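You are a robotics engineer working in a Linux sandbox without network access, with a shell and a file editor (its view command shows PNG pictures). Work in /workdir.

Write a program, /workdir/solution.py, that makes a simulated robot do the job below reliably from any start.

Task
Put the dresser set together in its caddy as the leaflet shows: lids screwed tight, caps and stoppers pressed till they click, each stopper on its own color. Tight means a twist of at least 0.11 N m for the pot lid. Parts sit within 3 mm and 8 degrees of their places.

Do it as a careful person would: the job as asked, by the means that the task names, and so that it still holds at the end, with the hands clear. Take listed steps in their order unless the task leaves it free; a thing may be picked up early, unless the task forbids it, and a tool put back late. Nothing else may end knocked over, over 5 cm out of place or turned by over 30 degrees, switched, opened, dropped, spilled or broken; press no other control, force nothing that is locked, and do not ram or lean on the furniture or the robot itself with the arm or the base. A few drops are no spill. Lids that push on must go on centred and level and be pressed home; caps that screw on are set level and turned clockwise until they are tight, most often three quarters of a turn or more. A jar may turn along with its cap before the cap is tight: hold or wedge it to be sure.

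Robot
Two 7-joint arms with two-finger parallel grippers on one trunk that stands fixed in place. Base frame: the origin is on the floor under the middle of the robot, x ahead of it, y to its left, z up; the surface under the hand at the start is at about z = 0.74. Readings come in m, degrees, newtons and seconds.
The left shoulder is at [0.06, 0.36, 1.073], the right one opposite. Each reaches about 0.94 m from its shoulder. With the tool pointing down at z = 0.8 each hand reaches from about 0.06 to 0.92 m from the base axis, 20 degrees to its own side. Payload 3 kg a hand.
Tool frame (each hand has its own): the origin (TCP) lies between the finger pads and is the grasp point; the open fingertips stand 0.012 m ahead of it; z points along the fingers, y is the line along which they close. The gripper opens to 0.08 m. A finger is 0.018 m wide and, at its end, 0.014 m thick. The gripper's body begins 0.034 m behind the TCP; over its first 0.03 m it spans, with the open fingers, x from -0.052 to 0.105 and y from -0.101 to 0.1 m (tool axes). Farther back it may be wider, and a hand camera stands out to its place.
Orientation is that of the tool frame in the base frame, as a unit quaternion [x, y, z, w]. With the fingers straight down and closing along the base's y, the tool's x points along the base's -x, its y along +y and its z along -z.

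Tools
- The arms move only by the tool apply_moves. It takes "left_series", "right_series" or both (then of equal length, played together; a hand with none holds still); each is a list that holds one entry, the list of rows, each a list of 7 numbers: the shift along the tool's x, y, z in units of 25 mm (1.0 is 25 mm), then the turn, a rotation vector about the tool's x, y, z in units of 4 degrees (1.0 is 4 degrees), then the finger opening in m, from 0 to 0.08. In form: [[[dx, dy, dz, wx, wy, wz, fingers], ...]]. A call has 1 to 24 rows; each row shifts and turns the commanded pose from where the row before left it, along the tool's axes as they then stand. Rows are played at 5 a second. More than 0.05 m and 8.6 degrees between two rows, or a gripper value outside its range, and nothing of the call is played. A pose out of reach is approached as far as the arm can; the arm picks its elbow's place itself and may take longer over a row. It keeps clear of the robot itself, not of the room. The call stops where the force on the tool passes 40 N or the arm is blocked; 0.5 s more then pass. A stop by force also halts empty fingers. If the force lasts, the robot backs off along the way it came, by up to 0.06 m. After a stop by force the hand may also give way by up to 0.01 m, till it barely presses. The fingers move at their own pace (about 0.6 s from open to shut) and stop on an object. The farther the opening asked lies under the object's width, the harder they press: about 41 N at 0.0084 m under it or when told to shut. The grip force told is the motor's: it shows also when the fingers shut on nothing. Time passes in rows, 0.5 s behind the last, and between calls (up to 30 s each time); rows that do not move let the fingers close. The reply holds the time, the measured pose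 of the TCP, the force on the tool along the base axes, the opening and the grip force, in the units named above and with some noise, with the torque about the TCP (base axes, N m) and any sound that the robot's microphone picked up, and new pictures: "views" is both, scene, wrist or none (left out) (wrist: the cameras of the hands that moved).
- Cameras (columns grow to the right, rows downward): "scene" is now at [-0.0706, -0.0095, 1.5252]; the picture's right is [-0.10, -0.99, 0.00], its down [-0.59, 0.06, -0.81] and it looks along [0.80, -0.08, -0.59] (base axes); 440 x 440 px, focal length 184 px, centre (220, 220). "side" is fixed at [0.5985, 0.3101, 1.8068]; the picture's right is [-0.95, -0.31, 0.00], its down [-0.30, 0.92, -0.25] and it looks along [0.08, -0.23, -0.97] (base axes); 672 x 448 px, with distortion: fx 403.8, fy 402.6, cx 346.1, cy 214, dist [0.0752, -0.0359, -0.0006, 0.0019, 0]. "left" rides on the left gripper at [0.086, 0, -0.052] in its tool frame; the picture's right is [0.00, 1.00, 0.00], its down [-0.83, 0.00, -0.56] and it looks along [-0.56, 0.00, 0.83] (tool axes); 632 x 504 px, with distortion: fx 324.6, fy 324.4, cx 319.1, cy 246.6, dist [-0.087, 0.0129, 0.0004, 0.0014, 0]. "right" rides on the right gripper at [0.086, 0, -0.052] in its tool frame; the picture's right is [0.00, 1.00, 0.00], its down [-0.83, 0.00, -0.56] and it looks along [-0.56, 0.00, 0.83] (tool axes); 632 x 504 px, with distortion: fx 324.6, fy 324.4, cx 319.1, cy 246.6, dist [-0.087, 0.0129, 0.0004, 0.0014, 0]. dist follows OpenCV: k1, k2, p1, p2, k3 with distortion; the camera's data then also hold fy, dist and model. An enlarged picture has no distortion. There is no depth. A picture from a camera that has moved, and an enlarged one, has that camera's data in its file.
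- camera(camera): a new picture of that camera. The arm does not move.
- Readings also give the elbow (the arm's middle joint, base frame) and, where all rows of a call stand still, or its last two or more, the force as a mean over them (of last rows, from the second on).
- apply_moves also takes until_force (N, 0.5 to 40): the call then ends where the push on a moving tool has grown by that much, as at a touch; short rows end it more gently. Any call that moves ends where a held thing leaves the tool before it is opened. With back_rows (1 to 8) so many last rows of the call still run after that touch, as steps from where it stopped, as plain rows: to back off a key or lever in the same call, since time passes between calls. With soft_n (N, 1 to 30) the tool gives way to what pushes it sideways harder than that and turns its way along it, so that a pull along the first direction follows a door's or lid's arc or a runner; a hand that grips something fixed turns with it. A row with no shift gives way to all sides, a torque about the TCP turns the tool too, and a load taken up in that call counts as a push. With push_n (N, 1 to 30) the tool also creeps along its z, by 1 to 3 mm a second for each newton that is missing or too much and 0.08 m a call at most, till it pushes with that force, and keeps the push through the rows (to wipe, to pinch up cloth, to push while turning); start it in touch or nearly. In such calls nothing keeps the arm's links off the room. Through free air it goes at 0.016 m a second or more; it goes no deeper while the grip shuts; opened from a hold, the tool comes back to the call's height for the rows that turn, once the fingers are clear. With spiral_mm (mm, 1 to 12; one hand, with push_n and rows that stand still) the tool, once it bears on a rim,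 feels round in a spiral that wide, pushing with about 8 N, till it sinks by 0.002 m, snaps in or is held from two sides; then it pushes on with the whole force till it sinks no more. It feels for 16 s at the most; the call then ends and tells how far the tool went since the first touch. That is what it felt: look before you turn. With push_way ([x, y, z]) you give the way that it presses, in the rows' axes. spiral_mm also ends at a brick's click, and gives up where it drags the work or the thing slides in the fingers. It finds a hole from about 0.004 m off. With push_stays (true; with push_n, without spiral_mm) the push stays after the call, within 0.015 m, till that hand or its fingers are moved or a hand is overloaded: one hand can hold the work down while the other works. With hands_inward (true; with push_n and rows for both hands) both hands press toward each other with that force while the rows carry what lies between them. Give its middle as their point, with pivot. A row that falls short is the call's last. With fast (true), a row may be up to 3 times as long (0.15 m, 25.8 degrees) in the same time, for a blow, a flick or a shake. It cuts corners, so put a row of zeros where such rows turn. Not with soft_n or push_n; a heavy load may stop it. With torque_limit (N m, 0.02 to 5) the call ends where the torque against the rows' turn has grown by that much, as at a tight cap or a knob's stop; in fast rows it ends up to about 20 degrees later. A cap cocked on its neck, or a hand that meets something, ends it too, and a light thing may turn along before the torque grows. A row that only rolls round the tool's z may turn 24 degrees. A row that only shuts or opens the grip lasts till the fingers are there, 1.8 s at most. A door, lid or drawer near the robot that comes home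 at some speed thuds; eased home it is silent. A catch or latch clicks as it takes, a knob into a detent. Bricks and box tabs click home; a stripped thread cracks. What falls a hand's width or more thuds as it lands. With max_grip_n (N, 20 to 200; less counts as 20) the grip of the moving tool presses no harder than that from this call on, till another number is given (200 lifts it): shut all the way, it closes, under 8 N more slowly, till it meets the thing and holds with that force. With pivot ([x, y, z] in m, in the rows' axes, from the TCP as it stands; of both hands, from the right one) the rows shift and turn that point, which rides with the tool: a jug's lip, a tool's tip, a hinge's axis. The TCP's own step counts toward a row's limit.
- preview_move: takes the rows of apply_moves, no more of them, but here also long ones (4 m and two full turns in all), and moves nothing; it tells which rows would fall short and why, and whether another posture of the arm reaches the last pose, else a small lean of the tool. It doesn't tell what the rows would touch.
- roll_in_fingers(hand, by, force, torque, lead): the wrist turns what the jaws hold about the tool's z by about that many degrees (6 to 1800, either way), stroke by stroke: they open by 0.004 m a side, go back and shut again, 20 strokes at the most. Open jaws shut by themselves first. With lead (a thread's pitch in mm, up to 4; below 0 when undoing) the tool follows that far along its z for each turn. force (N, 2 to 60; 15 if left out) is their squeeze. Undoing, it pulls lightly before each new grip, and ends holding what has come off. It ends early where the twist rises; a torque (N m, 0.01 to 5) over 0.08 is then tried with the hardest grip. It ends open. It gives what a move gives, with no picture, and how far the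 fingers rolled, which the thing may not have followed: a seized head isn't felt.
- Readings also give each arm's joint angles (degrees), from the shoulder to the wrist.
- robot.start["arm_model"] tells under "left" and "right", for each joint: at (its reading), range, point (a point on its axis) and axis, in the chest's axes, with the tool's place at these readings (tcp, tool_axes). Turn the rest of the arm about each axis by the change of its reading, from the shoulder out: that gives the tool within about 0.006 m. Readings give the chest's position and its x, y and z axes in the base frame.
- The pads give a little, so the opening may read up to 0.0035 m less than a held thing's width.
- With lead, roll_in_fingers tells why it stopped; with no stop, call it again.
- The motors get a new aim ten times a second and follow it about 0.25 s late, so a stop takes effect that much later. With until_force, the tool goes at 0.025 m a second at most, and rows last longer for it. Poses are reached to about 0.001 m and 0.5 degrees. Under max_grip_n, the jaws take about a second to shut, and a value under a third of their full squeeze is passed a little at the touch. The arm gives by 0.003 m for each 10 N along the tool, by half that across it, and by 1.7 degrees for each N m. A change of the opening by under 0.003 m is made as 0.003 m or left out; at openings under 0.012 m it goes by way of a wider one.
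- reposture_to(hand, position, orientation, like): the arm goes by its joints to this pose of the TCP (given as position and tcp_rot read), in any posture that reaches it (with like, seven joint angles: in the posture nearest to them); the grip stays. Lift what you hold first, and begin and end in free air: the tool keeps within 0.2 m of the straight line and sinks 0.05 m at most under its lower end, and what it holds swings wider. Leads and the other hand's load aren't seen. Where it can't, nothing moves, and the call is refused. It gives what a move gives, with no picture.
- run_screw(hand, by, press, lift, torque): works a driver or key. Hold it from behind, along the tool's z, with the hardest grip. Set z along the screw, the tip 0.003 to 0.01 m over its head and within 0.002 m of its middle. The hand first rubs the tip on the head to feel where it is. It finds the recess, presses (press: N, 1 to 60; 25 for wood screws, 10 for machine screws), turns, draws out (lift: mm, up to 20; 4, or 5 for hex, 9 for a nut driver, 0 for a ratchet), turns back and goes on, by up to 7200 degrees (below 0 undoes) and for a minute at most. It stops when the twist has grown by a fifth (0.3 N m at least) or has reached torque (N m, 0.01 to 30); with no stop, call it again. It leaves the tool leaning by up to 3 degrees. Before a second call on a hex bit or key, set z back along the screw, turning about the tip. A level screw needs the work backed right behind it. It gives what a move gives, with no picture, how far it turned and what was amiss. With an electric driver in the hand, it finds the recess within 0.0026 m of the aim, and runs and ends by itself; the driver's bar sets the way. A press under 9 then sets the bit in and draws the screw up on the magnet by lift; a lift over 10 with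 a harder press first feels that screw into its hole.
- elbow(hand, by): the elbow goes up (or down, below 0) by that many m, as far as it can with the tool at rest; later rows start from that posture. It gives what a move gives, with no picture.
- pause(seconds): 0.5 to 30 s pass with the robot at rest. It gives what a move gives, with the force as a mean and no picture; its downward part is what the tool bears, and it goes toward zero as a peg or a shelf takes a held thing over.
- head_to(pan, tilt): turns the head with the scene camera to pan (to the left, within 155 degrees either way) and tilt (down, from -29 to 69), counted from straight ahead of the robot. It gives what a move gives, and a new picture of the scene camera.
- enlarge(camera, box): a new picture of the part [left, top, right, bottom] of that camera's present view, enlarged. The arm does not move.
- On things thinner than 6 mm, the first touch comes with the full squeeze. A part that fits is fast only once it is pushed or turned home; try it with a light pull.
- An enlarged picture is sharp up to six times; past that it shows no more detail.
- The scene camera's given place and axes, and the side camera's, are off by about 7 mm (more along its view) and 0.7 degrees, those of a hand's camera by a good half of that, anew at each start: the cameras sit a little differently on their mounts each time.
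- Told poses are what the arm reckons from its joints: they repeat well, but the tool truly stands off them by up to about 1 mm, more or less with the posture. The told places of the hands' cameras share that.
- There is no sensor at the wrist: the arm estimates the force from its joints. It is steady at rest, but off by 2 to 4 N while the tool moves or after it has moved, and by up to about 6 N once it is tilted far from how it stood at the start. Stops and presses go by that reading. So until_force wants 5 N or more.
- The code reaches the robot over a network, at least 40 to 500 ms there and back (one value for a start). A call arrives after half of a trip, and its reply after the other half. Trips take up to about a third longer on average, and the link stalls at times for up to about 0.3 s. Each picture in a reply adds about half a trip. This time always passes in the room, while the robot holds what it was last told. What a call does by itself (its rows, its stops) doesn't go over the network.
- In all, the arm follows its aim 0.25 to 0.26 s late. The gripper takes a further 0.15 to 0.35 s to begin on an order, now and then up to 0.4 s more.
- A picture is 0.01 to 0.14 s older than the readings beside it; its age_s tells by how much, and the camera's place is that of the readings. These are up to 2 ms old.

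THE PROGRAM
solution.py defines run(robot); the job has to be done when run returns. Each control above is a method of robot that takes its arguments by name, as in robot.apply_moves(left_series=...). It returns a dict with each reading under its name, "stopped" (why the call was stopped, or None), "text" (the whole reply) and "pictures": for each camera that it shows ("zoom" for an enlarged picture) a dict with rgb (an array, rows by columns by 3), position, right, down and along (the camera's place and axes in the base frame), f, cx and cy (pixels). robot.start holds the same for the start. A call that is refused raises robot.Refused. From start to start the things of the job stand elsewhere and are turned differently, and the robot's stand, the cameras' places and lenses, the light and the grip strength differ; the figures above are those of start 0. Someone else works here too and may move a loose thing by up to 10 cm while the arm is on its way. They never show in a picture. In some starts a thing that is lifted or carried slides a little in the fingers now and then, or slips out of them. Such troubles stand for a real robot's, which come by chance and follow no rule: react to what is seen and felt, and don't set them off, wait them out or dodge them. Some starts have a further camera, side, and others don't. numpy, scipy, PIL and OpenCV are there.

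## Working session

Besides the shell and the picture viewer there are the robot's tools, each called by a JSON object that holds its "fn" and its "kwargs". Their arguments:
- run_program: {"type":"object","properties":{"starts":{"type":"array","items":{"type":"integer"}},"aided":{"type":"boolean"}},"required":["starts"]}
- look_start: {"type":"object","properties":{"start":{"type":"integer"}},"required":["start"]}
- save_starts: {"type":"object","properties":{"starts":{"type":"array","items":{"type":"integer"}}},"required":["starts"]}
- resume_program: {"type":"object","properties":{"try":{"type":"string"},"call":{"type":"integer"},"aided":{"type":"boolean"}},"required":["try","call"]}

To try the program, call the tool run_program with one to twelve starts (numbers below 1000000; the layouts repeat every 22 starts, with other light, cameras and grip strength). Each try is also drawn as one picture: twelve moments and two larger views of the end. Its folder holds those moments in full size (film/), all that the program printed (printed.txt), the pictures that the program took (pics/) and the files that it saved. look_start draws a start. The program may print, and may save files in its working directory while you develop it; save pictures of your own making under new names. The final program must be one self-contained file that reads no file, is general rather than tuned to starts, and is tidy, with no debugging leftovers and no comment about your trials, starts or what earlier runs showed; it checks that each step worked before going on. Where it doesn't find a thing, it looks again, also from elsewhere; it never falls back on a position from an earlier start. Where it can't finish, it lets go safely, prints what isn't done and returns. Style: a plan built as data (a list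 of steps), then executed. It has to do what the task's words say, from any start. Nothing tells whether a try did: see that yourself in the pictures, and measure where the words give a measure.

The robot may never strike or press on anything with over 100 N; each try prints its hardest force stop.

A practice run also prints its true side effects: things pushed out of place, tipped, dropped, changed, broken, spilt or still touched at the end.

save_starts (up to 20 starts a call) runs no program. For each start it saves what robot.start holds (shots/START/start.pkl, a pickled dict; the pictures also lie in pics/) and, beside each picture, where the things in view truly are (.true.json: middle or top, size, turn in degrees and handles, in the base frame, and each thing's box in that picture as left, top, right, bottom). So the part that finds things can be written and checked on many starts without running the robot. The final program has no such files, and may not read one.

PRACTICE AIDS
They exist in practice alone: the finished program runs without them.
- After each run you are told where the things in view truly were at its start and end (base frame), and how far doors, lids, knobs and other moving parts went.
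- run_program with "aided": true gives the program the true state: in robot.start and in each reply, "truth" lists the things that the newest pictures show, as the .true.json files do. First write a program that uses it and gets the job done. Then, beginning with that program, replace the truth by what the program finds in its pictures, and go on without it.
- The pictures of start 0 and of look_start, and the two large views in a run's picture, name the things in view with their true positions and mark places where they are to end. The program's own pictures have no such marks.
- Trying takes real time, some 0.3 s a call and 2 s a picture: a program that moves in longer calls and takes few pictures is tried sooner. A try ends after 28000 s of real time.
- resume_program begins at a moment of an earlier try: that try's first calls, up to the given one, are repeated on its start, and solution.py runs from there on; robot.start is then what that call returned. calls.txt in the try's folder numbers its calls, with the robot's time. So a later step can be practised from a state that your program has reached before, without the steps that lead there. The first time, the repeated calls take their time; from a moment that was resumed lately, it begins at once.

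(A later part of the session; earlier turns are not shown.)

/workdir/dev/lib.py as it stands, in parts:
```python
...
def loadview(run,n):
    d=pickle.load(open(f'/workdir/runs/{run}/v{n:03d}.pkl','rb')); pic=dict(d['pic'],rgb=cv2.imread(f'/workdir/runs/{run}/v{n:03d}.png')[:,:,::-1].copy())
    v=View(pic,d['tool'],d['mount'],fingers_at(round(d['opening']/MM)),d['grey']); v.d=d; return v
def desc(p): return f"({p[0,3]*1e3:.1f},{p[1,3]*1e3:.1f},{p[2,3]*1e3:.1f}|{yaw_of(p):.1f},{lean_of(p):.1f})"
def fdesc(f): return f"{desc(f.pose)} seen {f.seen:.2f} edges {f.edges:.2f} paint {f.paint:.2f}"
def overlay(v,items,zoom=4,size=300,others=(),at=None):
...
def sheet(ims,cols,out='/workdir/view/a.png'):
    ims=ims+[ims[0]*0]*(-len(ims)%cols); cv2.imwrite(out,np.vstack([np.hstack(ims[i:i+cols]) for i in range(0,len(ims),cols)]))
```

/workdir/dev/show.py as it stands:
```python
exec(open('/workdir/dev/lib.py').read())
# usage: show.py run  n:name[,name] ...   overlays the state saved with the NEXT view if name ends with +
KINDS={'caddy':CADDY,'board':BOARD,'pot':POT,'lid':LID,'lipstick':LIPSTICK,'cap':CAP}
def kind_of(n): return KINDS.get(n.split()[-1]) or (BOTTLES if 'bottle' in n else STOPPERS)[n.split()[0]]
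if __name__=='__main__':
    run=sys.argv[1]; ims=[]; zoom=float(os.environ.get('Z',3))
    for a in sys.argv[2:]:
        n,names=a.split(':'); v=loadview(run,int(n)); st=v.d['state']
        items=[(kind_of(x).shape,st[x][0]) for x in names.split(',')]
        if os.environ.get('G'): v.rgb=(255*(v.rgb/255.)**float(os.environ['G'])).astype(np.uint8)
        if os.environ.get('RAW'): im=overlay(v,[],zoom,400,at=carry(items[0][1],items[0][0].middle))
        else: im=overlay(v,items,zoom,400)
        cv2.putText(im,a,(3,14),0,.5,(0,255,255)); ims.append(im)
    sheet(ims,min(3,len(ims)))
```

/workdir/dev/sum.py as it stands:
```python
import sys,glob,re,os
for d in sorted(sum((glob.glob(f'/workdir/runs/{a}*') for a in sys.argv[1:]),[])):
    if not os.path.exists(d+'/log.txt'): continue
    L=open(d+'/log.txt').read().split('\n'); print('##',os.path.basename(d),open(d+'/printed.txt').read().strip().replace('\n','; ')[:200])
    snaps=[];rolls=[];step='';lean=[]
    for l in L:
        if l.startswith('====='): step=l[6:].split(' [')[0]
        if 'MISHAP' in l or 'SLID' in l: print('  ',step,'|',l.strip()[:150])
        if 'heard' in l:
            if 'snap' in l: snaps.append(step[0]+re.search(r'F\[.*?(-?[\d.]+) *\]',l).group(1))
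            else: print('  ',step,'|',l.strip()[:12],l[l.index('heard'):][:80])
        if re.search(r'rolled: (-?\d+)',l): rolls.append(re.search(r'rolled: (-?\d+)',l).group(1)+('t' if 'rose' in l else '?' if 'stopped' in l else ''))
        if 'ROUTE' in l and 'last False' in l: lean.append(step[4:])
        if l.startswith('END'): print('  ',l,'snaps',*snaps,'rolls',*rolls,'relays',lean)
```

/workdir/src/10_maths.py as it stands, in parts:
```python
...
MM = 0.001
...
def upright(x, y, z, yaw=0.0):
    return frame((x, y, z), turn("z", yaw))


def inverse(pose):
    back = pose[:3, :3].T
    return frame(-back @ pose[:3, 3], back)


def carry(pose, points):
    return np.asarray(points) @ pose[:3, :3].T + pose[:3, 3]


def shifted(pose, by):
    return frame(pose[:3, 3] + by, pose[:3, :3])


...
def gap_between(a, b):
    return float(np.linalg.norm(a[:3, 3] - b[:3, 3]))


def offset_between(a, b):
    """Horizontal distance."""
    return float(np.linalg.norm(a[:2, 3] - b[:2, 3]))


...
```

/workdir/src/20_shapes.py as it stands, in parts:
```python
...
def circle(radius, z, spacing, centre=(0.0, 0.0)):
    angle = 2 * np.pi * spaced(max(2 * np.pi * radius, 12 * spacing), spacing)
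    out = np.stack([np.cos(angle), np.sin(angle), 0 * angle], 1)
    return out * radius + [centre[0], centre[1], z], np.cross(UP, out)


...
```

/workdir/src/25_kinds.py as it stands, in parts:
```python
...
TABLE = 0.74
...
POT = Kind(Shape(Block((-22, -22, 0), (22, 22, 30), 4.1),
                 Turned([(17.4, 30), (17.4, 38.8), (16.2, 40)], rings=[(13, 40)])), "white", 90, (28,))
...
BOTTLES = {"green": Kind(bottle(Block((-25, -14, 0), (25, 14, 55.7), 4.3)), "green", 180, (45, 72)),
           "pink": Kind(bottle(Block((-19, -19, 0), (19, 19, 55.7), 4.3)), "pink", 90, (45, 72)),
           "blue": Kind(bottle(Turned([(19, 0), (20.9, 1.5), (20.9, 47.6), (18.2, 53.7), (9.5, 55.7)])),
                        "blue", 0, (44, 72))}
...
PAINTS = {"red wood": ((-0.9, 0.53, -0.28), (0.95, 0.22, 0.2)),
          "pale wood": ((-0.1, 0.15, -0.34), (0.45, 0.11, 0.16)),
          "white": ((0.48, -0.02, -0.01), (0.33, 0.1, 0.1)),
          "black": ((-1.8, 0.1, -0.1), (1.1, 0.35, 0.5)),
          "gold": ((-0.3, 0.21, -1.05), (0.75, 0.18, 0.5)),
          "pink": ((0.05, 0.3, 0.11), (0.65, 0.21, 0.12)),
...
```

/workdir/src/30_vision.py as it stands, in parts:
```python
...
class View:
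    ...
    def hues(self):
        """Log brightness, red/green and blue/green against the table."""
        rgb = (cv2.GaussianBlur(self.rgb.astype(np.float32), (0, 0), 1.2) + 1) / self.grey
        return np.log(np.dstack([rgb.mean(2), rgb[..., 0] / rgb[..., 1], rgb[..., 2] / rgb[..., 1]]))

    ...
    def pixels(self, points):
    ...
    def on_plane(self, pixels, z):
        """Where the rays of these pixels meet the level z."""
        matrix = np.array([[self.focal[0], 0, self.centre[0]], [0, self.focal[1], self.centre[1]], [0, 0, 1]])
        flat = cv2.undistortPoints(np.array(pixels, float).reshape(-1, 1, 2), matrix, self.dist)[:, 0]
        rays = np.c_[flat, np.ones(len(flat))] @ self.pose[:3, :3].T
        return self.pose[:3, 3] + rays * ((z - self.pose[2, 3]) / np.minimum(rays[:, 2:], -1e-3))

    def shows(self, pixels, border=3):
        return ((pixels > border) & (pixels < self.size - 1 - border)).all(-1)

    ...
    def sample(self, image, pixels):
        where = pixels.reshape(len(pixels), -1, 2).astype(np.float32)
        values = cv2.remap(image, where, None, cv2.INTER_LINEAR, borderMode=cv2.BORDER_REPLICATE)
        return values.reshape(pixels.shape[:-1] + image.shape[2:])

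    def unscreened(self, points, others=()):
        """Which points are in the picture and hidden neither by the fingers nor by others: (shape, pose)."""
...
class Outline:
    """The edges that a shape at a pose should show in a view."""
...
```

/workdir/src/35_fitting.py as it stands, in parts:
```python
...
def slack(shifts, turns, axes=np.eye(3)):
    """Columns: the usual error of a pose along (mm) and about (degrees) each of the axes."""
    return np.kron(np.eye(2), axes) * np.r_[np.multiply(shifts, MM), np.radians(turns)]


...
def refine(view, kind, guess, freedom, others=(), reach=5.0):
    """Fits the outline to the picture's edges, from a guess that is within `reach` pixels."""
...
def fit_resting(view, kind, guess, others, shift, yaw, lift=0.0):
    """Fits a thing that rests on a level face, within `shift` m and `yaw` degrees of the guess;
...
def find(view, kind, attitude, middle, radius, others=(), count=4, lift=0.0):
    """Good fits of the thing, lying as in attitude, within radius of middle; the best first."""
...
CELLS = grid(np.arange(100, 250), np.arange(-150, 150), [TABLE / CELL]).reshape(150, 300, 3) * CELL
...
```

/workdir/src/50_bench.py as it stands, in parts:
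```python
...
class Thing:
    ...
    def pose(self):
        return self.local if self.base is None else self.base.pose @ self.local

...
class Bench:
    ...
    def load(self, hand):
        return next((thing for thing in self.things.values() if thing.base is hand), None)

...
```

```bash
cd /workdir && python dev/sum.py 016 | cut -c1-190
```

```text
## 016_start11 
   set right pot | MISHAP [42] v23 the right pot isn't where it was
   set right pot | MISHAP [57] v28 the right pot stuck on its way down
   END 323 calls 121 views t 838.5 snaps p29.6 p24.6 p23.5 p24. p17. rolls 493t 10t 2t 504t 2t 2t relays ['green bottle']
## 016_start12 Stopped: the caddy isn't where it was; Not done: set the pink bottle; Not done: set the green stopper; Not done: press the green stopper; Not done: set the blue stopper; Not d
   set green bottle | held d=[-4.62  0.07 -1.57] rot=[ 0.09 -7.4   0.12] -> (638.0,131.9,762.5|120.2,7.4) seen 0.60 edges 0.63 paint 0.07 SLID
   set pink bottle | MISHAP [161] v63 the caddy isn't where it was
   set pink bottle | MISHAP [170] v66 the caddy isn't where it was
   set pink bottle | MISHAP [183] v71 the caddy isn't where it was
   set pink bottle | MISHAP [192] v74 the caddy isn't where it was
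   set pink bottle | MISHAP [203] v78 the caddy isn't where it was
   set pink bottle | MISHAP [213] v81 the caddy isn't where it was
   END 220 calls 81 views t 659.7 snaps rolls 503t 10t 1t 492t 9t 1t relays ['green bottle']
## 016_start13 
   set right pot | held d=[0.46 0.04 3.72] rot=[-0.   -0.16  0.  ] -> (737.5,-123.4,787.0|-9.7,0.4) seen 0.88 edges 0.94 paint 0.65 SLID
   set right pot | held d=[0.43 0.04 3.72] rot=[-0.01 -0.21 -0.01] -> (737.5,-121.5,768.0|-9.7,0.4) seen 0.88 edges 0.94 paint 0.36 SLID
   set right pot | held d=[0.44 0.03 3.71] rot=[ 0.   -0.19 -0.  ] -> (737.9,-122.5,768.9|-9.4,0.3) seen 0.88 edges 0.94 paint 0.30 SLID
   END 317 calls 118 views t 869.9 snaps p29.9 p19. p17.6 p23.4 p23.7 rolls 492t 9t 1t 514t 9t 5t relays ['green bottle']
## 016_start14 Stopped: the blue bottle is nowhere to be seen; Not done: set the left pot; Not done: set the right pot; Not done: set the left lid; Not done: screw the left lid; Not done: se
    | MISHAP [48] v28 the blue bottle is nowhere to be seen
    | MISHAP [64] v36 the blue bottle is nowhere to be seen
    | MISHAP [80] v44 the blue bottle is nowhere to be seen
    | MISHAP [96] v52 the blue bottle is nowhere to be seen
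    | MISHAP [112] v60 the blue bottle is nowhere to be seen
    | MISHAP [128] v68 the blue bottle is nowhere to be seen
   END 129 calls 68 views t 454.4 snaps rolls relays []
## 016_start15 
   END 319 calls 120 views t 803.5 snaps p24.1 p11. p23.9 p24.7 p30.2 rolls 493t 10t 1t 504t 9t 2t relays ['pink stopper']
## 016_start16 
   set left pot | MISHAP [37] v21 the left pot stuck on its way down
   END 319 calls 119 views t 889.7 snaps p24.5 p31.1 p17.9 p29.5 p24.2 rolls 508t 10t 1t 514t 9t 2t relays ['pink stopper']
## 016_start17 Stopped: the pink bottle is nowhere to be seen; Not done: set the pink bottle; Not done: set the green stopper; Not done: press the green stopper; Not done: set the blue stopp
   set right pot | MISHAP [48] v25 the right pot stuck on its way down
   set pink bottle | MISHAP [175] v68 the pink bottle slipped out of the fingers
   set pink bottle | MISHAP [201] v82 the pink bottle is nowhere to be seen
   set pink bottle | MISHAP [226] v96 the pink bottle is nowhere to be seen
   set pink bottle | MISHAP [251] v110 the pink bottle is nowhere to be seen
   set pink bottle | MISHAP [276] v124 the pink bottle is nowhere to be seen
   set pink bottle | MISHAP [301] v138 the pink bottle is nowhere to be seen
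   END 302 calls 138 views t 965.8 snaps rolls 483t 9t 2t 515t 10t 2t relays ['right pot', 'green bottle']
## 016_start18 
   END 325 calls 125 views t 808.2 snaps p23.6 p11.7 p23.8 p23.9 p23.3 rolls 499t 10t 1t 504t 9t 1t relays ['right pot', 'green bottle']
## 016_start19 
   END 313 calls 121 views t 881.5 snaps p11.7 p12. p18.1 p19.2 p29.7 rolls 521t 2t 2t 495t 10t 6t relays ['right pot', 'green bottle']
## 016_start20 Stopped: the left lipstick is nowhere to be seen; Not done: set the left lipstick; Not done: set the right lipstick; Not done: set the left cap; Not done: press the left cap; 
   set left lipstick | MISHAP [240] v90 the left lipstick slipped out of the fingers
   set left lipstick | MISHAP [267] v104 the left lipstick is nowhere to be seen
   set left lipstick | MISHAP [294] v118 the left lipstick is nowhere to be seen
   set left lipstick | MISHAP [321] v132 the left lipstick is nowhere to be seen
   set left lipstick | MISHAP [348] v146 the left lipstick is nowhere to be seen
   set left lipstick | MISHAP [375] v160 the left lipstick is nowhere to be seen
   END 376 calls 160 views t 1125.1 snaps p11.8 p24.2 p24.2 rolls 518t 9t 6t 523t 10t 2t relays ['green bottle']
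## 016_start21 
   set left pot | MISHAP [31] v20 the left pot isn't where it was
   END 324 calls 124 views t 822.2 snaps p10.9 p10.8 p24.7 p28.9 p24.1 rolls 520t 9t 1t 517t 9t 2t relays ['green bottle']
```

```bash
cd /workdir && grep -B14 -A6 "slipped out" runs/016_start17/log.txt | cut -c1-330; echo; grep -B12 -A6 "slipped out" runs/016_start20/log.txt | cut -c1-330; echo; grep -B12 "MISHAP \[161\]" runs/016_start12/log.txt | cut -c1-200; grep -A14 "MISHAP \[161\]" runs/016_start12/log.txt | cut -c1-200; grep "STOCK" runs/016_start14/log.txt | head -3 | cut -c1-400
```

```text
  HEIGHT blue bottle (-0.2,32.6,7.5|90.0,0.0) seen 0.78 edges 0.89 paint 0.36
===== set pink bottle [168] t=518.0
  ROUTE pink bottle left cost 3.6 h 45 w 38.0 pick (883.9,327.7,785.0|20.0,154.0) place (829.6,27.0,792.8|-14.0,154.0) last True 0.8s
    [169] t=522.0 left (885.8,327.7,876.8|19.8,154.1) F[-0.8  1.2 -1.2] T[-1.8 -0.6 -1.4]e-1 g45.4/0.0 j7 -131.5 []
    view 67 left call 169 t=522.0 tool (885.8,327.7,876.8|19.8,154.1)
      follow pink bottle d=[-0.54  0.01  0.  ] -> (883.4,327.7,740.0|20.0,0.0) seen 1.00 edges 0.94 paint 0.27
    [170] t=523.5 left (883.6,327.1,832.2|20.1,153.9) F[-0.2  1.6  0.1] T[-2.2 -0.1 -1.1]e-1 g45.4/0.0 j7 -129.4 []
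    [171] t=524.4 left (883.5,327.3,832.0|20.1,153.8) F[ 0.   1.4 -0.4] T[-2.1 -0.1 -0.8]e-1 g45.4/0.0 j7 -129.5 []
    view 68 left call 171 t=524.4 tool (883.5,327.3,832.0|20.1,154.0)
      follow pink bottle d=[ 0.2  -0.01  0.  ] -> (883.6,327.7,740.0|20.1,0.0) seen 1.00 edges 0.95 paint 0.22
    [172] t=527.3 left (883.7,328.1,785.8|20.1,153.8) F[ 0.3 -0.2  0.3] T[ 0.1 -0.9  0.3]e-1 g45.4/0.1 j7 -128.6 []
    [173] t=528.9 left (883.7,328.1,785.7|20.1,153.8) F[ 0.3 -0.3  0. ] T[ 0.2 -1.1  0.3]e-1 g38.1/17.3 j7 -128.6 []
    [174] t=530.2 left (883.4,328.0,805.4|20.1,154.0) F[-1.3  0.1 -1.7] T[-0.2 -0.8 -2.1]e-1 g38.1/17.8 j7 -128.1 []
    [175] t=532.7 left (850.0,141.2,844.7|-1.4,155.0) F[ 0.1 -0.1 -1. ] T[ 1.7  1.  -1.1]e-1 g26.9/0.1 j7 -138.1 ['stopped in row 9 (left hand): the held thing left the tool; the commanded pose is now the measured one']
  MISHAP [175] v68 the pink bottle slipped out of the fingers
    [176] t=533.9 left (849.8,141.0,845.0|-1.4,155.0) F[ 0.2  1.3 -0.9] T[ 0.4 -0.3 -1.5]e-1 g35.2/0.0 j7 -138.1 []
    [177] t=535.3 left (849.4,141.1,900.0|-1.4,155.0) F[ 0.5  0.  -1.3] T[ 0.4  0.8 -0.8]e-1 g35.2/0.0 j7 -140.1 []
    [178] t=536.7 left (829.5,141.8,943.5|-0.2,161.7) F[1.2 0.5 0.4] T[ 0.2  1.  -0.6]e-1 g79.4/0.0 j7 -143.6 []
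    view 69 left call 178 t=536.7 tool (829.5,141.8,943.5|-0.1,161.8)
  STOCK v69 0.4s [] missing ['pink bottle']
    [179] t=542.7 left (805.0,140.5,939.9|180.0,179.5) F[-0.6  0.8  0.7] T[-1.3 -0.3 -0.2]e-1 g79.4/0.1 j7 18.8 []

    view 89 right call 234 t=654.4 tool (721.4,-296.6,873.9|147.7,179.9)
      follow board d=[ 0.62 -0.65 -0.14] -> (708.3,-369.0,740.2|-77.3,0.0) seen 0.92 edges 0.97 paint 0.92
      follow left lipstick d=[-0.01  0.01  0.  ] -> (723.0,-298.0,744.2|-77.3,0.0) seen 0.76 edges 0.92 paint 0.24
    [235] t=656.9 right (722.9,-298.4,824.2|147.7,179.8) F[ 1.6  0.  -0.6] T[1.  2.6 0.6]e-1 g26.2/0.1 j7 47.0 []
    [236] t=657.7 right (722.9,-298.3,824.2|147.7,179.8) F[ 1.6  0.  -0.7] T[1.1 2.5 0.7]e-1 g26.2/0.1 j7 47.0 []
    view 90 right call 236 t=657.7 tool (722.9,-298.3,824.2|147.7,179.9)
      follow board d=[-0.32  0.34 -0.03] -> (708.0,-368.7,740.2|-77.3,0.0) seen 0.78 edges 0.97 paint 0.92
      follow left lipstick d=[-0.16  0.    0.  ] -> (722.6,-297.7,744.2|-77.3,0.0) seen 0.77 edges 0.94 paint 0.27
    [237] t=660.9 right (722.1,-297.7,774.3|147.7,179.8) F[-0.6 -1.1 -0.8] T[1.2 1.4 1.4]e-1 g26.2/0.1 j7 47.7 []
    [238] t=662.3 right (722.0,-297.5,774.2|147.7,179.5) F[-0.2 -1.4 -1.5] T[2.  0.6 0.8]e-1 g18.0/16.7 j7 47.9 []
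    [239] t=663.6 right (722.0,-298.4,793.9|147.7,179.5) F[ 0.6 -1.4 -1. ] T[ 1.8  1.3 -1.1]e-1 g18.0/16.4 j7 47.5 []
    [240] t=665.7 right (721.4,-172.8,843.5|160.7,179.7) F[ 0.5 -0.2  0.3] T[ 0.  -0.5  1.2]e-1 g4.8/0.1 j7 45.7 ['stopped in row 7 (right hand): the held thing left the tool; the commanded pose is now the measured one']
  MISHAP [240] v90 the left lipstick slipped out of the fingers
    [241] t=666.8 right (721.3,-172.8,843.2|160.7,179.7) F[ 0.4 -0.8 -0.1] T[1.3 0.9 2. ]e-1 g13.0/0.1 j7 45.7 []
    [242] t=668.3 right (721.4,-172.8,898.1|160.7,179.7) F[ 0.3  0.5 -1.1] T[-0.3  4.1 -0.8]e-1 g13.0/0.0 j7 44.4 []
    [243] t=670.4 right (686.7,-154.0,926.9|150.1,179.6) F[ 0.2  0.  -0.3] T[2.  1.8 1.7]e-1 g79.9/0.2 j7 56.2 []
    view 91 right call 243 t=670.4 tool (686.7,-154.0,926.9|150.1,179.8)
  STOCK v91 0.3s [] missing ['left lipstick']
    [244] t=676.3 right (705.5,-161.5,930.5|-30.0,162.1) F[ 0.   1.8 -0.1] T[-3.8  0.1 -0.5]e-1 g79.9/0.0 j7 -98.5 []

    [156] t=495.2 left (765.2,332.2,785.5|70.7,166.3) F[-0.3  1.3 -1.8] T[1.7 0.6 3.1]e-1 g45.9/0.2 j7 -108.1 []
    [157] t=496.7 left (765.3,332.2,785.6|70.7,166.3) F[-0.1  1.2 -2. ] T[1.6 0.9 3.2]e-1 g38.1/18.3 j7 -108.1 []
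    [158] t=497.9 left (764.7,332.3,805.7|70.5,166.3) F[-2.1  0.3 -5. ] T[ 4.8 -3.2 -0.8]e-1 g38.1/18.6 j7 -108.1 []
    [159] t=501.4 left (801.0,50.0,833.3|10.5,166.5) F[-1.3  1.5 -2. ] T[-1.5  0.8  1.9]e-1 g38.1/18.0 j7 -145.0 []
    view 62 left call 159 t=501.4 tool (801.0,50.0,833.3|10.5,166.3)
      held d=[ 0.13  0.18 -0.04] rot=[-0.04 -0.05 -0.13] -> (801.4,49.8,787.8|-79.6,0.1) seen 0.79 edges 0.97 paint 0.16 
      follow caddy d=[-0.71  0.2  -0.53] -> (783.0,-38.5,739.5|-79.8,0.0) seen 0.33 edges 0.83 paint 0.01
    [160] t=503.2 left (800.2,52.0,813.0|10.0,166.5) F[-2.3  0.7 -3.6] T[ 1.1 -2.2  2.8]e-1 g38.1/18.3 j7 -145.3 []
    [161] t=504.1 left (800.2,52.0,812.9|10.0,166.4) F[-2.3  0.7 -3.7] T[ 0.8 -2.1  2.8]e-1 g38.1/18.7 j7 -145.3 []
    view 63 left call 161 t=504.1 tool (800.2,52.0,812.9|10.0,166.3)
      held d=[ 0.08  0.19 -0.04] rot=[-0.07 -0.11 -0.1 ] -> (800.5,51.8,767.4|-80.1,0.1) seen 0.79 edges 0.96 paint 0.12 
      follow caddy d=[0. 0. 0.] -> (783.0,-38.5,739.5|-79.8,0.0) seen 0.29 edges 0.52 paint 0.17
  MISHAP [161] v63 the caddy isn't where it was
  MISHAP [161] v63 the caddy isn't where it was
    [162] t=505.9 left (800.2,51.9,868.0|10.0,166.5) F[-1.2  0.9 -5.6] T[ 0.4 -1.1  1. ]e-1 g38.1/17.9 j7 -145.4 []
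    [163] t=511.4 left (434.7,461.7,1001.0|164.5,178.7) F[-0.7 -0.6 -3.5] T[ 2.8 -1.3  0.4]e-1 g38.1/18.4 j7 -16.1 []
    [164] t=512.7 left (398.3,502.2,1003.6|-179.9,179.8) F[-1.   0.5 -3.6] T[-0.3 -1.   0.1]e-1 g38.1/18.4 j7 -6.8 []
    [165] t=516.3 right (744.7,-38.3,937.1|179.9,179.8) F[ 0.  -0.4 -1.3] T[0.6 0.2 2.2]e-1 g80.0/0.0 j7 25.7 []
    view 64 right call 165 t=516.3 tool (744.7,-38.3,937.1|179.9,179.8)
  STOCK v64 0.8s ['caddy(782.9,-37.9,740.0|-80.2,0.0)'] missing []
===== set pink bottle [165] t=516.3
  ROUTE pink bottle left cost 0.6 h 46 w 38.1 pick (398.3,502.2,1003.6|-179.9,179.8) place (800.6,51.6,793.5|9.9,166.2) last True 0.0s
    [166] t=520.9 right (400.3,-505.1,1003.2|-180.0,179.6) F[-0.6 -0.1 -0.1] T[ 1.  -2.4 -0.2]e-1 g80.0/0.1 j7 -13.3 []
    [167] t=526.6 left (800.8,52.0,918.8|9.8,166.3) F[-2.4  2.3 -3.6] T[-1.1 -1.7 -0.4]e-1 g38.1/18.4 j7 -146.7 []
    [168] t=528.0 left (800.5,52.5,830.7|9.9,166.3) F[ 0.3  2.1 -0.6] T[-1.5  2.   0.6]e-1 g38.1/18.4 j7 -145.6 []
    view 65 left call 168 t=528.0 tool (800.5,52.5,830.7|9.9,166.2)
      held d=[0.14 0.18 0.  ] rot=[-0.03 -0.   -0.13] -> (801.0,52.4,785.1|-80.2,0.1) seen 0.79 edges 0.98 paint 0.18 
      follow caddy d=[-0.08 -0.35 -0.28] -> (782.8,-38.3,739.7|-79.9,0.0) seen 0.28 edges 0.85 paint 0.01
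  STOCK v13 2.9s ['board(643.2,-329.8,740.0|-100.0,0.0)', 'left lid(919.8,-352.1,740.0|0.0,0.0)', 'right lid(758.9,-213.5,740.0|0.0,0.0)', 'green bottle(863.0,212.8,740.0|76.3,0.0)'] missing ['left pot', 'right pot', 'pink bottle', 'blue bottle']
  STOCK v14 1.6s ['pink bottle(770.3,220.8,740.0|-27.4,0.0)'] missing ['left pot', 'right pot', 'blue bottle']
  STOCK v15 0.5s [] missing ['left pot', 'right pot', 'blue bottle']
```

```bash
cd /workdir && grep "STOCK" runs/016_start14/log.txt | sed -n 3,10p | cut -c1-200; grep "calibrated" runs/016_start14/log.txt | cut -c1-200; python - <<'E'
import cv2,numpy as np
r=lambda run,n:cv2.imread(f'runs/{run}/v{n:03d}.png')
cv2.imwrite('view/a.png',np.vstack([np.hstack([r('016_start14',14),r('016_start14',16)]),np.hstack([r('016_start12',63),r('016_start12',62)])]))
E
```

```text
  STOCK v15 0.5s [] missing ['left pot', 'right pot', 'blue bottle']
  STOCK v16 2.0s ['left pot(687.8,251.4,740.0|20.2,0.0)'] missing ['right pot', 'blue bottle']
  STOCK v17 0.8s ['right pot(597.2,198.3,740.0|-9.3,0.0)'] missing ['blue bottle']
  STOCK v18 0.1s [] missing ['blue bottle']
  STOCK v19 0.1s [] missing ['blue bottle']
  STOCK v20 0.1s [] missing ['blue bottle']
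  STOCK v21 0.1s [] missing ['blue bottle']
  STOCK v22 0.1s [] missing ['blue bottle']
  calibrated right 5 views; mount [-0.65 -1.38 -0.2 ] [ 0.42 -0.05  0.08] bias 0.54 err 0.08 caddy (746.2,-8.8,740.0|-117.4,0.0)
  calibrated left 5 views; mount [-1.4   1.64  2.19] [-0.1   0.4   0.03] bias 0.44 err 0.16 caddy (746.7,-8.5,740.0|-117.5,0.0)
```

View /workdir/view/a.png

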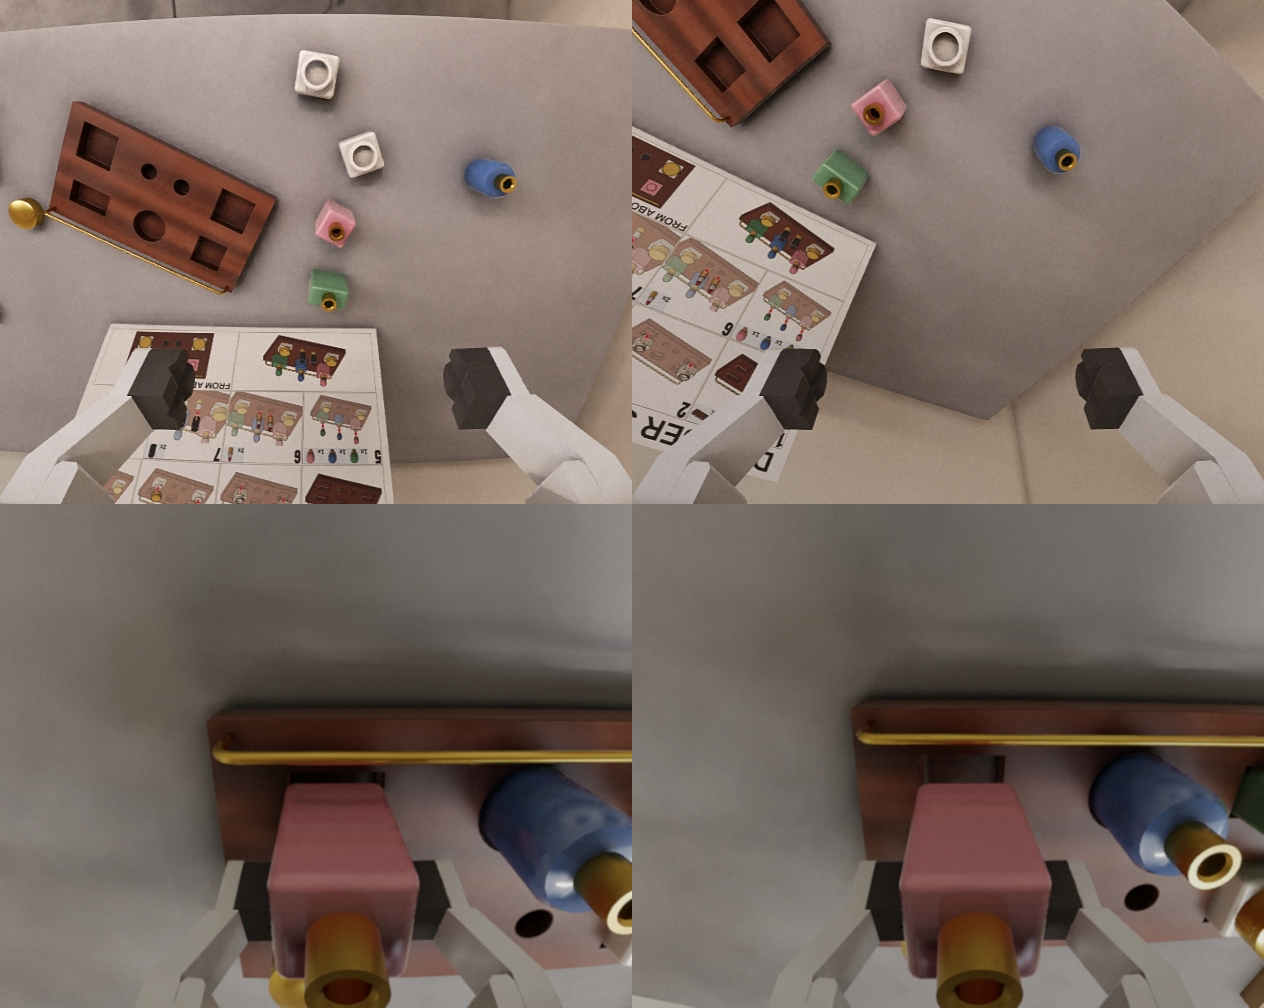

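```bash
cd /workdir && cat > dev/t_col.py <<'E'
exec(open('/workdir/dev/show.py').read().split("if __name__")[0])
rows=[]
for d in sorted(glob.glob('runs/012*')+glob.glob('runs/013*')+glob.glob('runs/016*')):
    run=os.path.basename(d); N=len(glob.glob(d+'/v*.pkl'))
    first=None
    for n in range(13,min(N,40)):
        st=pickle.load(open(f'{d}/v{n:03d}.pkl','rb'))['state']
        if st and sum(not s[2] for s in st.values())>=17 or n==min(N,40)-1: first=(n,st); break
    if run=='016_start14': first[1]['blue bottle']=(upright(.712,.411,TABLE),None,False)
    for n in list(range(1,first[0]))+list(range(first[0],N,4)):
        v=loadview(run,n); st=first[1] if n<first[0] else v.d['state']
        S={k:(kind_of(k).shape,s[0]) for k,s in st.items() if k!='leaflet' and not s[2]}
        for k,(sh,P) in S.items():
            pts=carry(P,sh.heart)
            if not v.shows(v.pixels(pts)).all(): continue
            free=v.unscreened(pts,[x for j,x in S.items() if j!=k and offset_between(x[1],P)<.2])
            if free.mean()<.5: continue
            h=v.sample(v.hues,v.pixels(pts[free]))
            rows.append((run,v.d['side'],n,k,n<first[0],np.linalg.norm(v.pose[:3,3]-P[:3,3]),h,v.grey))
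pickle.dump(rows,open('/tmp/col.pkl','wb')); print(len(rows))
E
time python dev/t_col.py; cat > /tmp/p.py <<'E'
exec(open('/workdir/dev/show.py').read().split("if __name__")[0])
rows=pickle.load(open('/tmp/col.pkl','rb'))
W=640; ims=[np.full((W,W,3),255,np.uint8) for _ in range(2)]
col={'red wood':(40,40,130),'pale wood':(90,170,220),'white':(160,160,160),'black':(0,0,0),'gold':(0,200,220),'pink':(200,100,255),'green':(0,170,0),'blue':(255,60,0)}
f=[lambda h:(int((h[1]+1.1)/2.2*W),int((1.1-h[2])/3.3*W)),lambda h:(int((h[2]+2.2)/3.3*W),int((1.2-h[0])/4.8*W))]
for run,side,n,k,early,dist,h,g in rows:
    if dist<.2: continue
    m=np.median(h,0)
    for im,ff in zip(ims,f): cv2.circle(im,ff(m),2 if '14' not in run else 4,col[kind_of(k).paint],-1 if '14' not in run else 1)
for p,(m,s) in PAINTS.items():
    cv2.ellipse(ims[0],f[0](m),(int(s[1]/2.2*W),int(s[2]/3.3*W)),0,0,360,col[p],1); cv2.ellipse(ims[1],f[1](m),(int(s[2]/3.3*W),int(s[0]/4.8*W)),0,0,360,col[p],1)
cv2.imwrite('view/a.png',np.hstack(ims))
G={}
for r in rows: G[r[0][4:],r[1][0]]=r[7]
print({k[0][5:]+k[1]:tuple(int(x) for x in v) for k,v in G.items()})
E
python /tmp/p.py
```

```text
4391
{'0r': (146, 138, 138), '0l': (153, 145, 142), '1r': (145, 136, 137), '1l': (142, 132, 132), '2r': (165, 156, 154), '2l': (159, 146, 141), '3r': (172, 160, 154), '3l': (164, 150, 141), '4r': (167, 159, 155), '4l': (162, 148, 139), '5r': (149, 138, 131), '5l': (142, 132, 128), '10r': (143, 135, 136), '10l': (175, 165, 164), '7r': (145, 129, 120), '7l': (144, 127, 121), '8r': (134, 118, 110), '8l': (102, 87, 79), '9r': (141, 128, 124), '9l': (132, 120, 118), '11r': (157, 148, 143), '11l': (148, 139, 133), '12r': (146, 136, 129), '12l': (133, 128, 124), '13r': (143, 134, 127), '13l': (135, 131, 127), '14r': (147, 134, 129), '14l':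 (131, 115, 109), '15r': (182, 170, 159), '15l': (154, 141, 135), '16r': (92, 87, 85), '16l': (125, 120, 119), '17r': (134, 125, 118), '17l': (130, 120, 113), '18r': (152, 142, 137), '18l': (132, 124, 121), '19r': (125, 120, 117), '19l': (165, 148, 140), '20r': (159, 144, 134), '20l': (143, 129, 122), '21r': (167, 158, 157), '21l': (133, 118, 112)}
real	0m23.962s
user	0m22.793s
sys	0m1.064s
```

View /workdir/view/a.png

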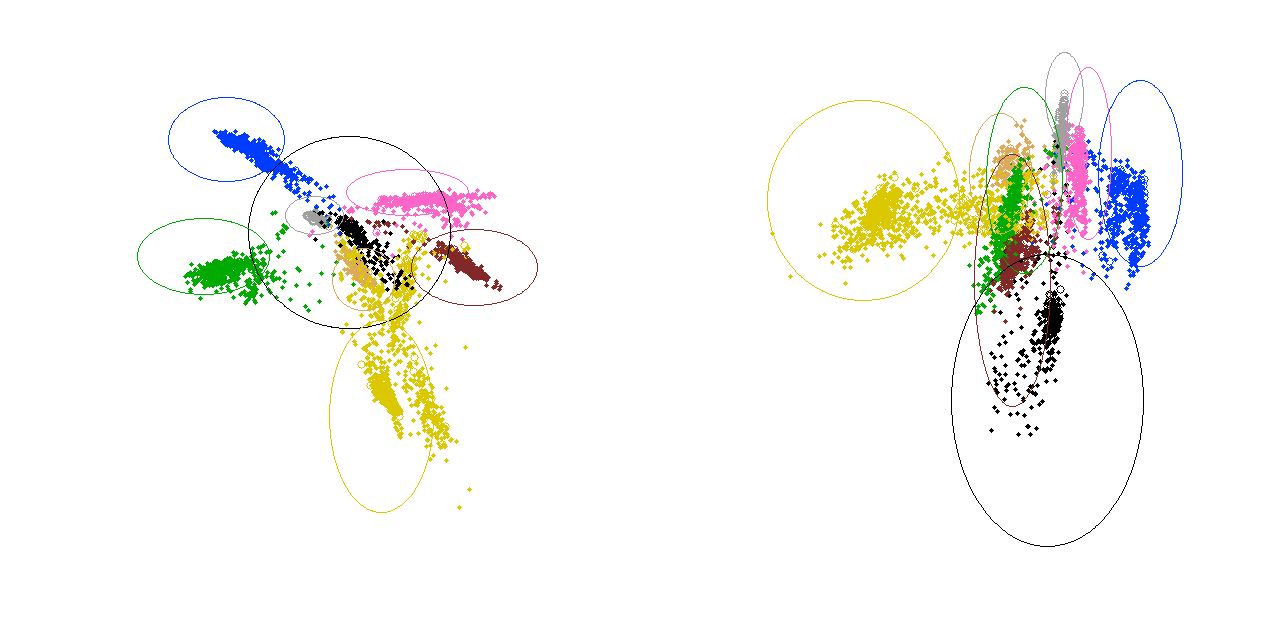

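```bash
cd /workdir && cat > /tmp/t.py <<'E'
exec(open('/workdir/dev/show.py').read().split("if __name__")[0])
for n in (14,16):
    v=loadview('016_start14',n); mid=v.on_plane([v.centre],TABLE)[0]
    for k in (POT,BOTTLES['blue']):
        print(n,[fdesc(f) for f in find(v,k,upright(0,0,TABLE),mid,0.4)])
ims=[]
for run,n in (('016_start14',15),('016_start14',21),('016_start12',14),('016_start16',14)):
    v=loadview(run,n); b=v.d['bare'].astype(float); ims.append(cv2.cvtColor(np.clip(b*5000,0,255).astype(np.uint8)[::-1,::-1],cv2.COLOR_GRAY2BGR))
v=loadview('016_start14',14); px=v.pixels(CELLS); hues=cv2.GaussianBlur(v.sample(v.hues,px),(0,0),1.0)
for im in (np.hypot(*np.gradient(hues[...,0]))/0.036, hues[...,0]/1+.5, hues[...,1]/.16+.5, hues[...,2]/.16+.5):
    ims.append(cv2.cvtColor(np.clip(im*255,0,255).astype(np.uint8)[::-1,::-1],cv2.COLOR_GRAY2BGR))
sheet(ims,4)
E
python /tmp/t.py
```

```text
14 []
14 ['(711.2,412.1,740.0|0.0,0.0) seen 1.00 edges 0.89 paint 0.83']
16 []
16 ['(712.3,411.5,740.0|0.0,0.0) seen 1.00 edges 0.89 paint 0.77']
```

View /workdir/view/a.png

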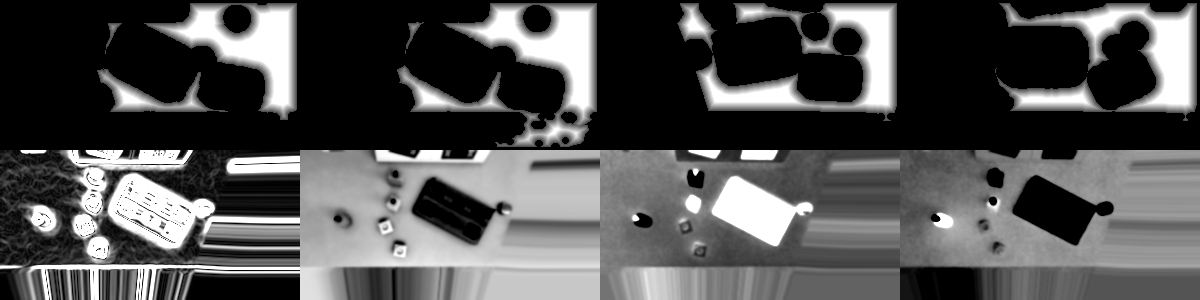

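```bash
cd /workdir && cat > dev/t_pres.py <<'E'
exec(open('/workdir/dev/show.py').read().split("if __name__")[0])
PAINTS.update({"pink": ((-0.1, 0.36, 0.1), (0.8, 0.26, 0.14)),"green": ((-0.3, -0.36, -0.25), (0.85, 0.24, 0.22)),"blue": ((-0.2, -0.27, 0.33), (0.8, 0.21, 0.23))})
rng=np.random.default_rng(int(sys.argv[1])); rows=[]
for d in sorted(glob.glob('runs/012*')+glob.glob('runs/016*'))[int(sys.argv[1])::2]:
    run=os.path.basename(d); N=len(glob.glob(d+'/v*.pkl'))
    if run in('016_start14','012_start1','012_start2'): continue
    states={n:pickle.load(open(f'{d}/v{n:03d}.pkl','rb'))['state'] for n in range(15,N+1)}
    fin=states[N]
    log=open(d+'/log.txt').read().split('    view ')[1:]
    for blk in log:
        n=int(blk.split()[0])
        if n<16 or n>=N: continue
        names=[l.split('follow ')[1].split(' d=')[0] for l in blk.split('\n') if 'follow ' in l and 'unseen' not in l]
        if not names or 'MISHAP' in blk and run in('016_start11','016_start21') or rng.random()<.5 and 'MISHAP' not in blk: continue
        v=loadview(run,n); st=v.d['state']; S={k:(kind_of(k).shape,s[0]) for k,s in st.items() if k!='leaflet' and not s[2]}
        def fit(k,P,based):
            kind=kind_of(k); large=k in('caddy','board'); others=[x for j,x in S.items() if j!=k]
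            ol=Outline(v,kind.shape,P,others)
            if len(ol)<max(.2*ol.total,20): return None
            reach=.6 if based else 1
            return fit_resting(v,kind,P,others,reach*5*MM,reach*(1.5 if large else 5),.5*large)
        for k in names:
            if k not in S: continue
            f=fit(k,S[k][1],st[k][1] is not None)
            if f: rows.append((1,run,n,k,st[k][1] is not None,f.seen,f.edges,f.paint,gap_between(f.pose,S[k][1])))
            if st[k][1] is None:
                a=rng.uniform(0,6.28); P=shifted(S[k][1],np.array([np.cos(a),np.sin(a),0])*rng.uniform(.03,.09)); f=fit(k,P,False)
                if f: rows.append((0,run,n,k,False,f.seen,f.edges,f.paint,gap_between(f.pose,P)))
        for k,s in fin.items():
            if k in S and s[1] in st and s[1]!=st[k][1] and st[s[1]][1]==fin[s[1]][1] and s[1] in names+['caddy'] and st[k][1] not in('left','right') and rng.random()<.3:
                P=st[s[1]][0]@inverse(fin[s[1]][0])@s[0]
                if np.linalg.norm(P[:3,3]-v.pose[:3,3])<.2:
                    f=fit(k,P,True)
                    if f: rows.append((0,run,n,k,True,f.seen,f.edges,f.paint,gap_between(f.pose,P)))
pickle.dump(rows,open(f'/tmp/pres{sys.argv[1]}.pkl','wb'))
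E
(python dev/t_pres.py 0 & python dev/t_pres.py 1; wait); cat > /tmp/p.py <<'E'
import pickle,numpy as np
R=pickle.load(open('/tmp/pres0.pkl','rb'))+pickle.load(open('/tmp/pres1.pkl','rb'))
for k in ('caddy','board','pot','lid','bottle','stopper','lipstick','cap'):
    for pres in (1,0):
        r=sorted([x for x in R if x[3].split()[-1]==k and x[0]==pres],key=lambda x:(x[6]+.2*x[7])*(1 if pres else -1))
        print(k,pres,len(r),' '.join(f"{x[6]:.2f}/{x[7]:.2f}{'b' if x[4] else ''}(s{x[5]:.1f},d{x[8]*1e3:.0f})" for x in r[:7]))
E
python /tmp/p.py
```

```text
caddy 1 447 0.52/0.18(s0.3,d3) 0.53/0.18(s0.3,d3) 0.53/0.21(s0.3,d3) 0.55/0.21(s0.3,d0) 0.56/0.19(s0.3,d0) 0.71/0.11(s0.5,d1) 0.76/0.04(s0.5,d0)
caddy 0 435 0.57/0.88(s0.4,d4) 0.48/0.95(s0.2,d5) 0.49/0.88(s0.4,d8) 0.44/0.97(s0.4,d3) 0.44/0.91(s0.4,d5) 0.54/0.40(s0.4,d11) 0.46/0.69(s0.3,d4)
board 1 81 0.72/0.87(s0.8,d0) 0.82/0.42(s1.0,d1) 0.73/0.89(s0.8,d2) 0.76/0.80(s0.7,d0) 0.78/0.69(s0.7,d1) 0.76/0.87(s0.8,d1) 0.79/0.83(s0.6,d0)
board 0 81 0.53/0.62(s0.7,d8) 0.50/0.62(s0.9,d5) 0.46/0.64(s0.8,d6) 0.42/0.71(s0.9,d8) 0.38/0.83(s0.8,d7) 0.26/0.77(s0.6,d7) 0.25/0.74(s0.7,d7)
pot 1 63 0.84/0.11b(s0.5,d1) 0.87/0.09(s1.0,d1) 0.80/0.45(s1.0,d1) 0.85/0.24(s1.0,d0) 0.84/0.35(s1.0,d1) 0.81/0.53(s1.0,d1) 0.89/0.15(s1.0,d1)
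pot 0 32 0.27/0.31(s1.0,d6) 0.25/0.34(s1.0,d6) 0.31/0.01(s1.0,d2) 0.13/0.78(s1.0,d4) 0.27/0.08(s0.9,d6) 0.06/0.86(s0.9,d6) 0.22/0.03(s1.0,d5)
lid 1 58 0.18/0.01(s1.0,d7) 0.63/0.67(s1.0,d2) 0.63/0.70(s1.0,d2) 0.68/0.71(s1.0,d2) 0.68/0.76(s1.0,d0) 0.71/0.64(s1.0,d0) 0.71/0.80(s1.0,d2)
lid 0 31 0.26/0.16(s1.0,d6) 0.29/0.01(s0.6,d4) 0.19/0.18(s0.8,d5) 0.15/0.27(s1.0,d8) 0.15/0.19(s0.8,d9) 0.18/0.01(s1.0,d3) 0.18/0.00(s1.0,d5)
bottle 1 182 0.74/0.49b(s0.6,d0) 0.74/0.71b(s0.5,d0) 0.83/0.33b(s0.6,d0) 0.82/0.39(s1.0,d0) 0.80/0.51(s1.0,d4) 0.85/0.26(s0.9,d0) 0.82/0.45b(s0.8,d1)
bottle 0 98 0.62/0.00b(s0.3,d3) 0.40/0.70(s0.3,d8) 0.44/0.00b(s0.5,d3) 0.41/0.00b(s0.7,d4) 0.40/0.00b(s0.3,d3) 0.39/0.00b(s0.7,d3) 0.39/0.01(s1.0,d5)
stopper 1 74 0.64/0.87b(s0.9,d1) 0.69/0.87b(s0.8,d0) 0.72/0.93b(s0.9,d3) 0.74/0.83b(s0.9,d0) 0.74/0.93b(s0.8,d1) 0.77/0.91b(s0.7,d1) 0.76/0.91b(s0.9,d0)
stopper 0 8 0.17/0.07(s1.0,d4) 0.18/0.04(s1.0,d5) 0.16/0.05(s1.0,d5) 0.16/0.06(s1.0,d10) 0.12/0.06(s0.9,d6) 0.07/0.05(s1.0,d6) 0.02/0.05(s1.0,d9)
lipstick 1 52 0.75/0.08b(s0.6,d0) 0.72/0.27b(s0.6,d0) 0.73/0.24b(s0.6,d0) 0.74/0.25b(s0.7,d1) 0.75/0.24b(s0.6,d0) 0.79/0.05b(s0.7,d0) 0.80/0.10b(s0.6,d0)
lipstick 0 45 0.40/0.01b(s0.3,d1) 0.38/0.00b(s0.5,d2) 0.38/0.00b(s0.7,d2) 0.35/0.00b(s0.3,d3) 0.34/0.00b(s0.3,d4) 0.33/0.00b(s0.7,d4) 0.33/0.00b(s0.4,d3)
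cap 1 46 0.49/0.83b(s0.8,d1) 0.54/0.85b(s1.0,d0) 0.61/0.58b(s0.8,d0) 0.61/0.90b(s0.8,d1) 0.71/0.63b(s1.0,d1) 0.70/0.77b(s0.7,d0) 0.70/0.80b(s0.7,d0)
cap 0 0 
```

```bash
cd /workdir && cat > /tmp/t.py <<'E'
exec(open('/workdir/dev/show.py').read().split("if __name__")[0])
ims=[]
for run,n,k in (('016_start12',63,'caddy'),('012_start0',118,'right cap'),('012_start3',130,'right cap')):
    v=loadview(run,n); st=v.d['state']; S={j:(kind_of(j).shape,s[0]) for j,s in st.items() if j!='leaflet' and not s[2]}
    others=[x for j,x in S.items() if j!=k]; P=S[k][1]; large=k=='caddy'
    f1=fit_resting(v,kind_of(k),P,others,(1 if large else .6)*5*MM,1.5,.5*large); f2=refine(v,kind_of(k),P,slack((5,5,.5*large),(0,0,8*large)),others,4.0)
    print(desc(P),fdesc(f1),'|',fdesc(f2))
    v.rgb=(255*(v.rgb/255.)**.6).astype(np.uint8)
    ims.append(overlay(v,[(S[k][0],f2.pose)],.9 if large else 2.5,420,others,at=v.on_plane([(380,330)],TABLE)[0] if large else None))
sheet(ims,3)
E
python /tmp/t.py
```

```text
(783.0,-38.5,739.5|-79.8,0.0) (782.9,-38.0,739.5|-79.9,0.0) seen 0.29 edges 0.80 paint 0.06 | (782.9,-38.0,739.5|-79.9,0.0) seen 0.29 edges 0.80 paint 0.06
(718.8,6.7,777.9|-85.4,0.0) (718.6,6.8,777.9|-85.4,0.0) seen 1.00 edges 0.54 paint 0.85 | (718.7,6.8,777.9|-85.4,0.0) seen 1.00 edges 0.54 paint 0.85
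(773.7,-52.4,778.8|-100.4,0.0) (773.7,-53.1,778.8|-100.4,0.0) seen 0.82 edges 0.49 paint 0.83 | (773.7,-53.1,778.8|-100.4,0.0) seen 0.82 edges 0.49 paint 0.83
```

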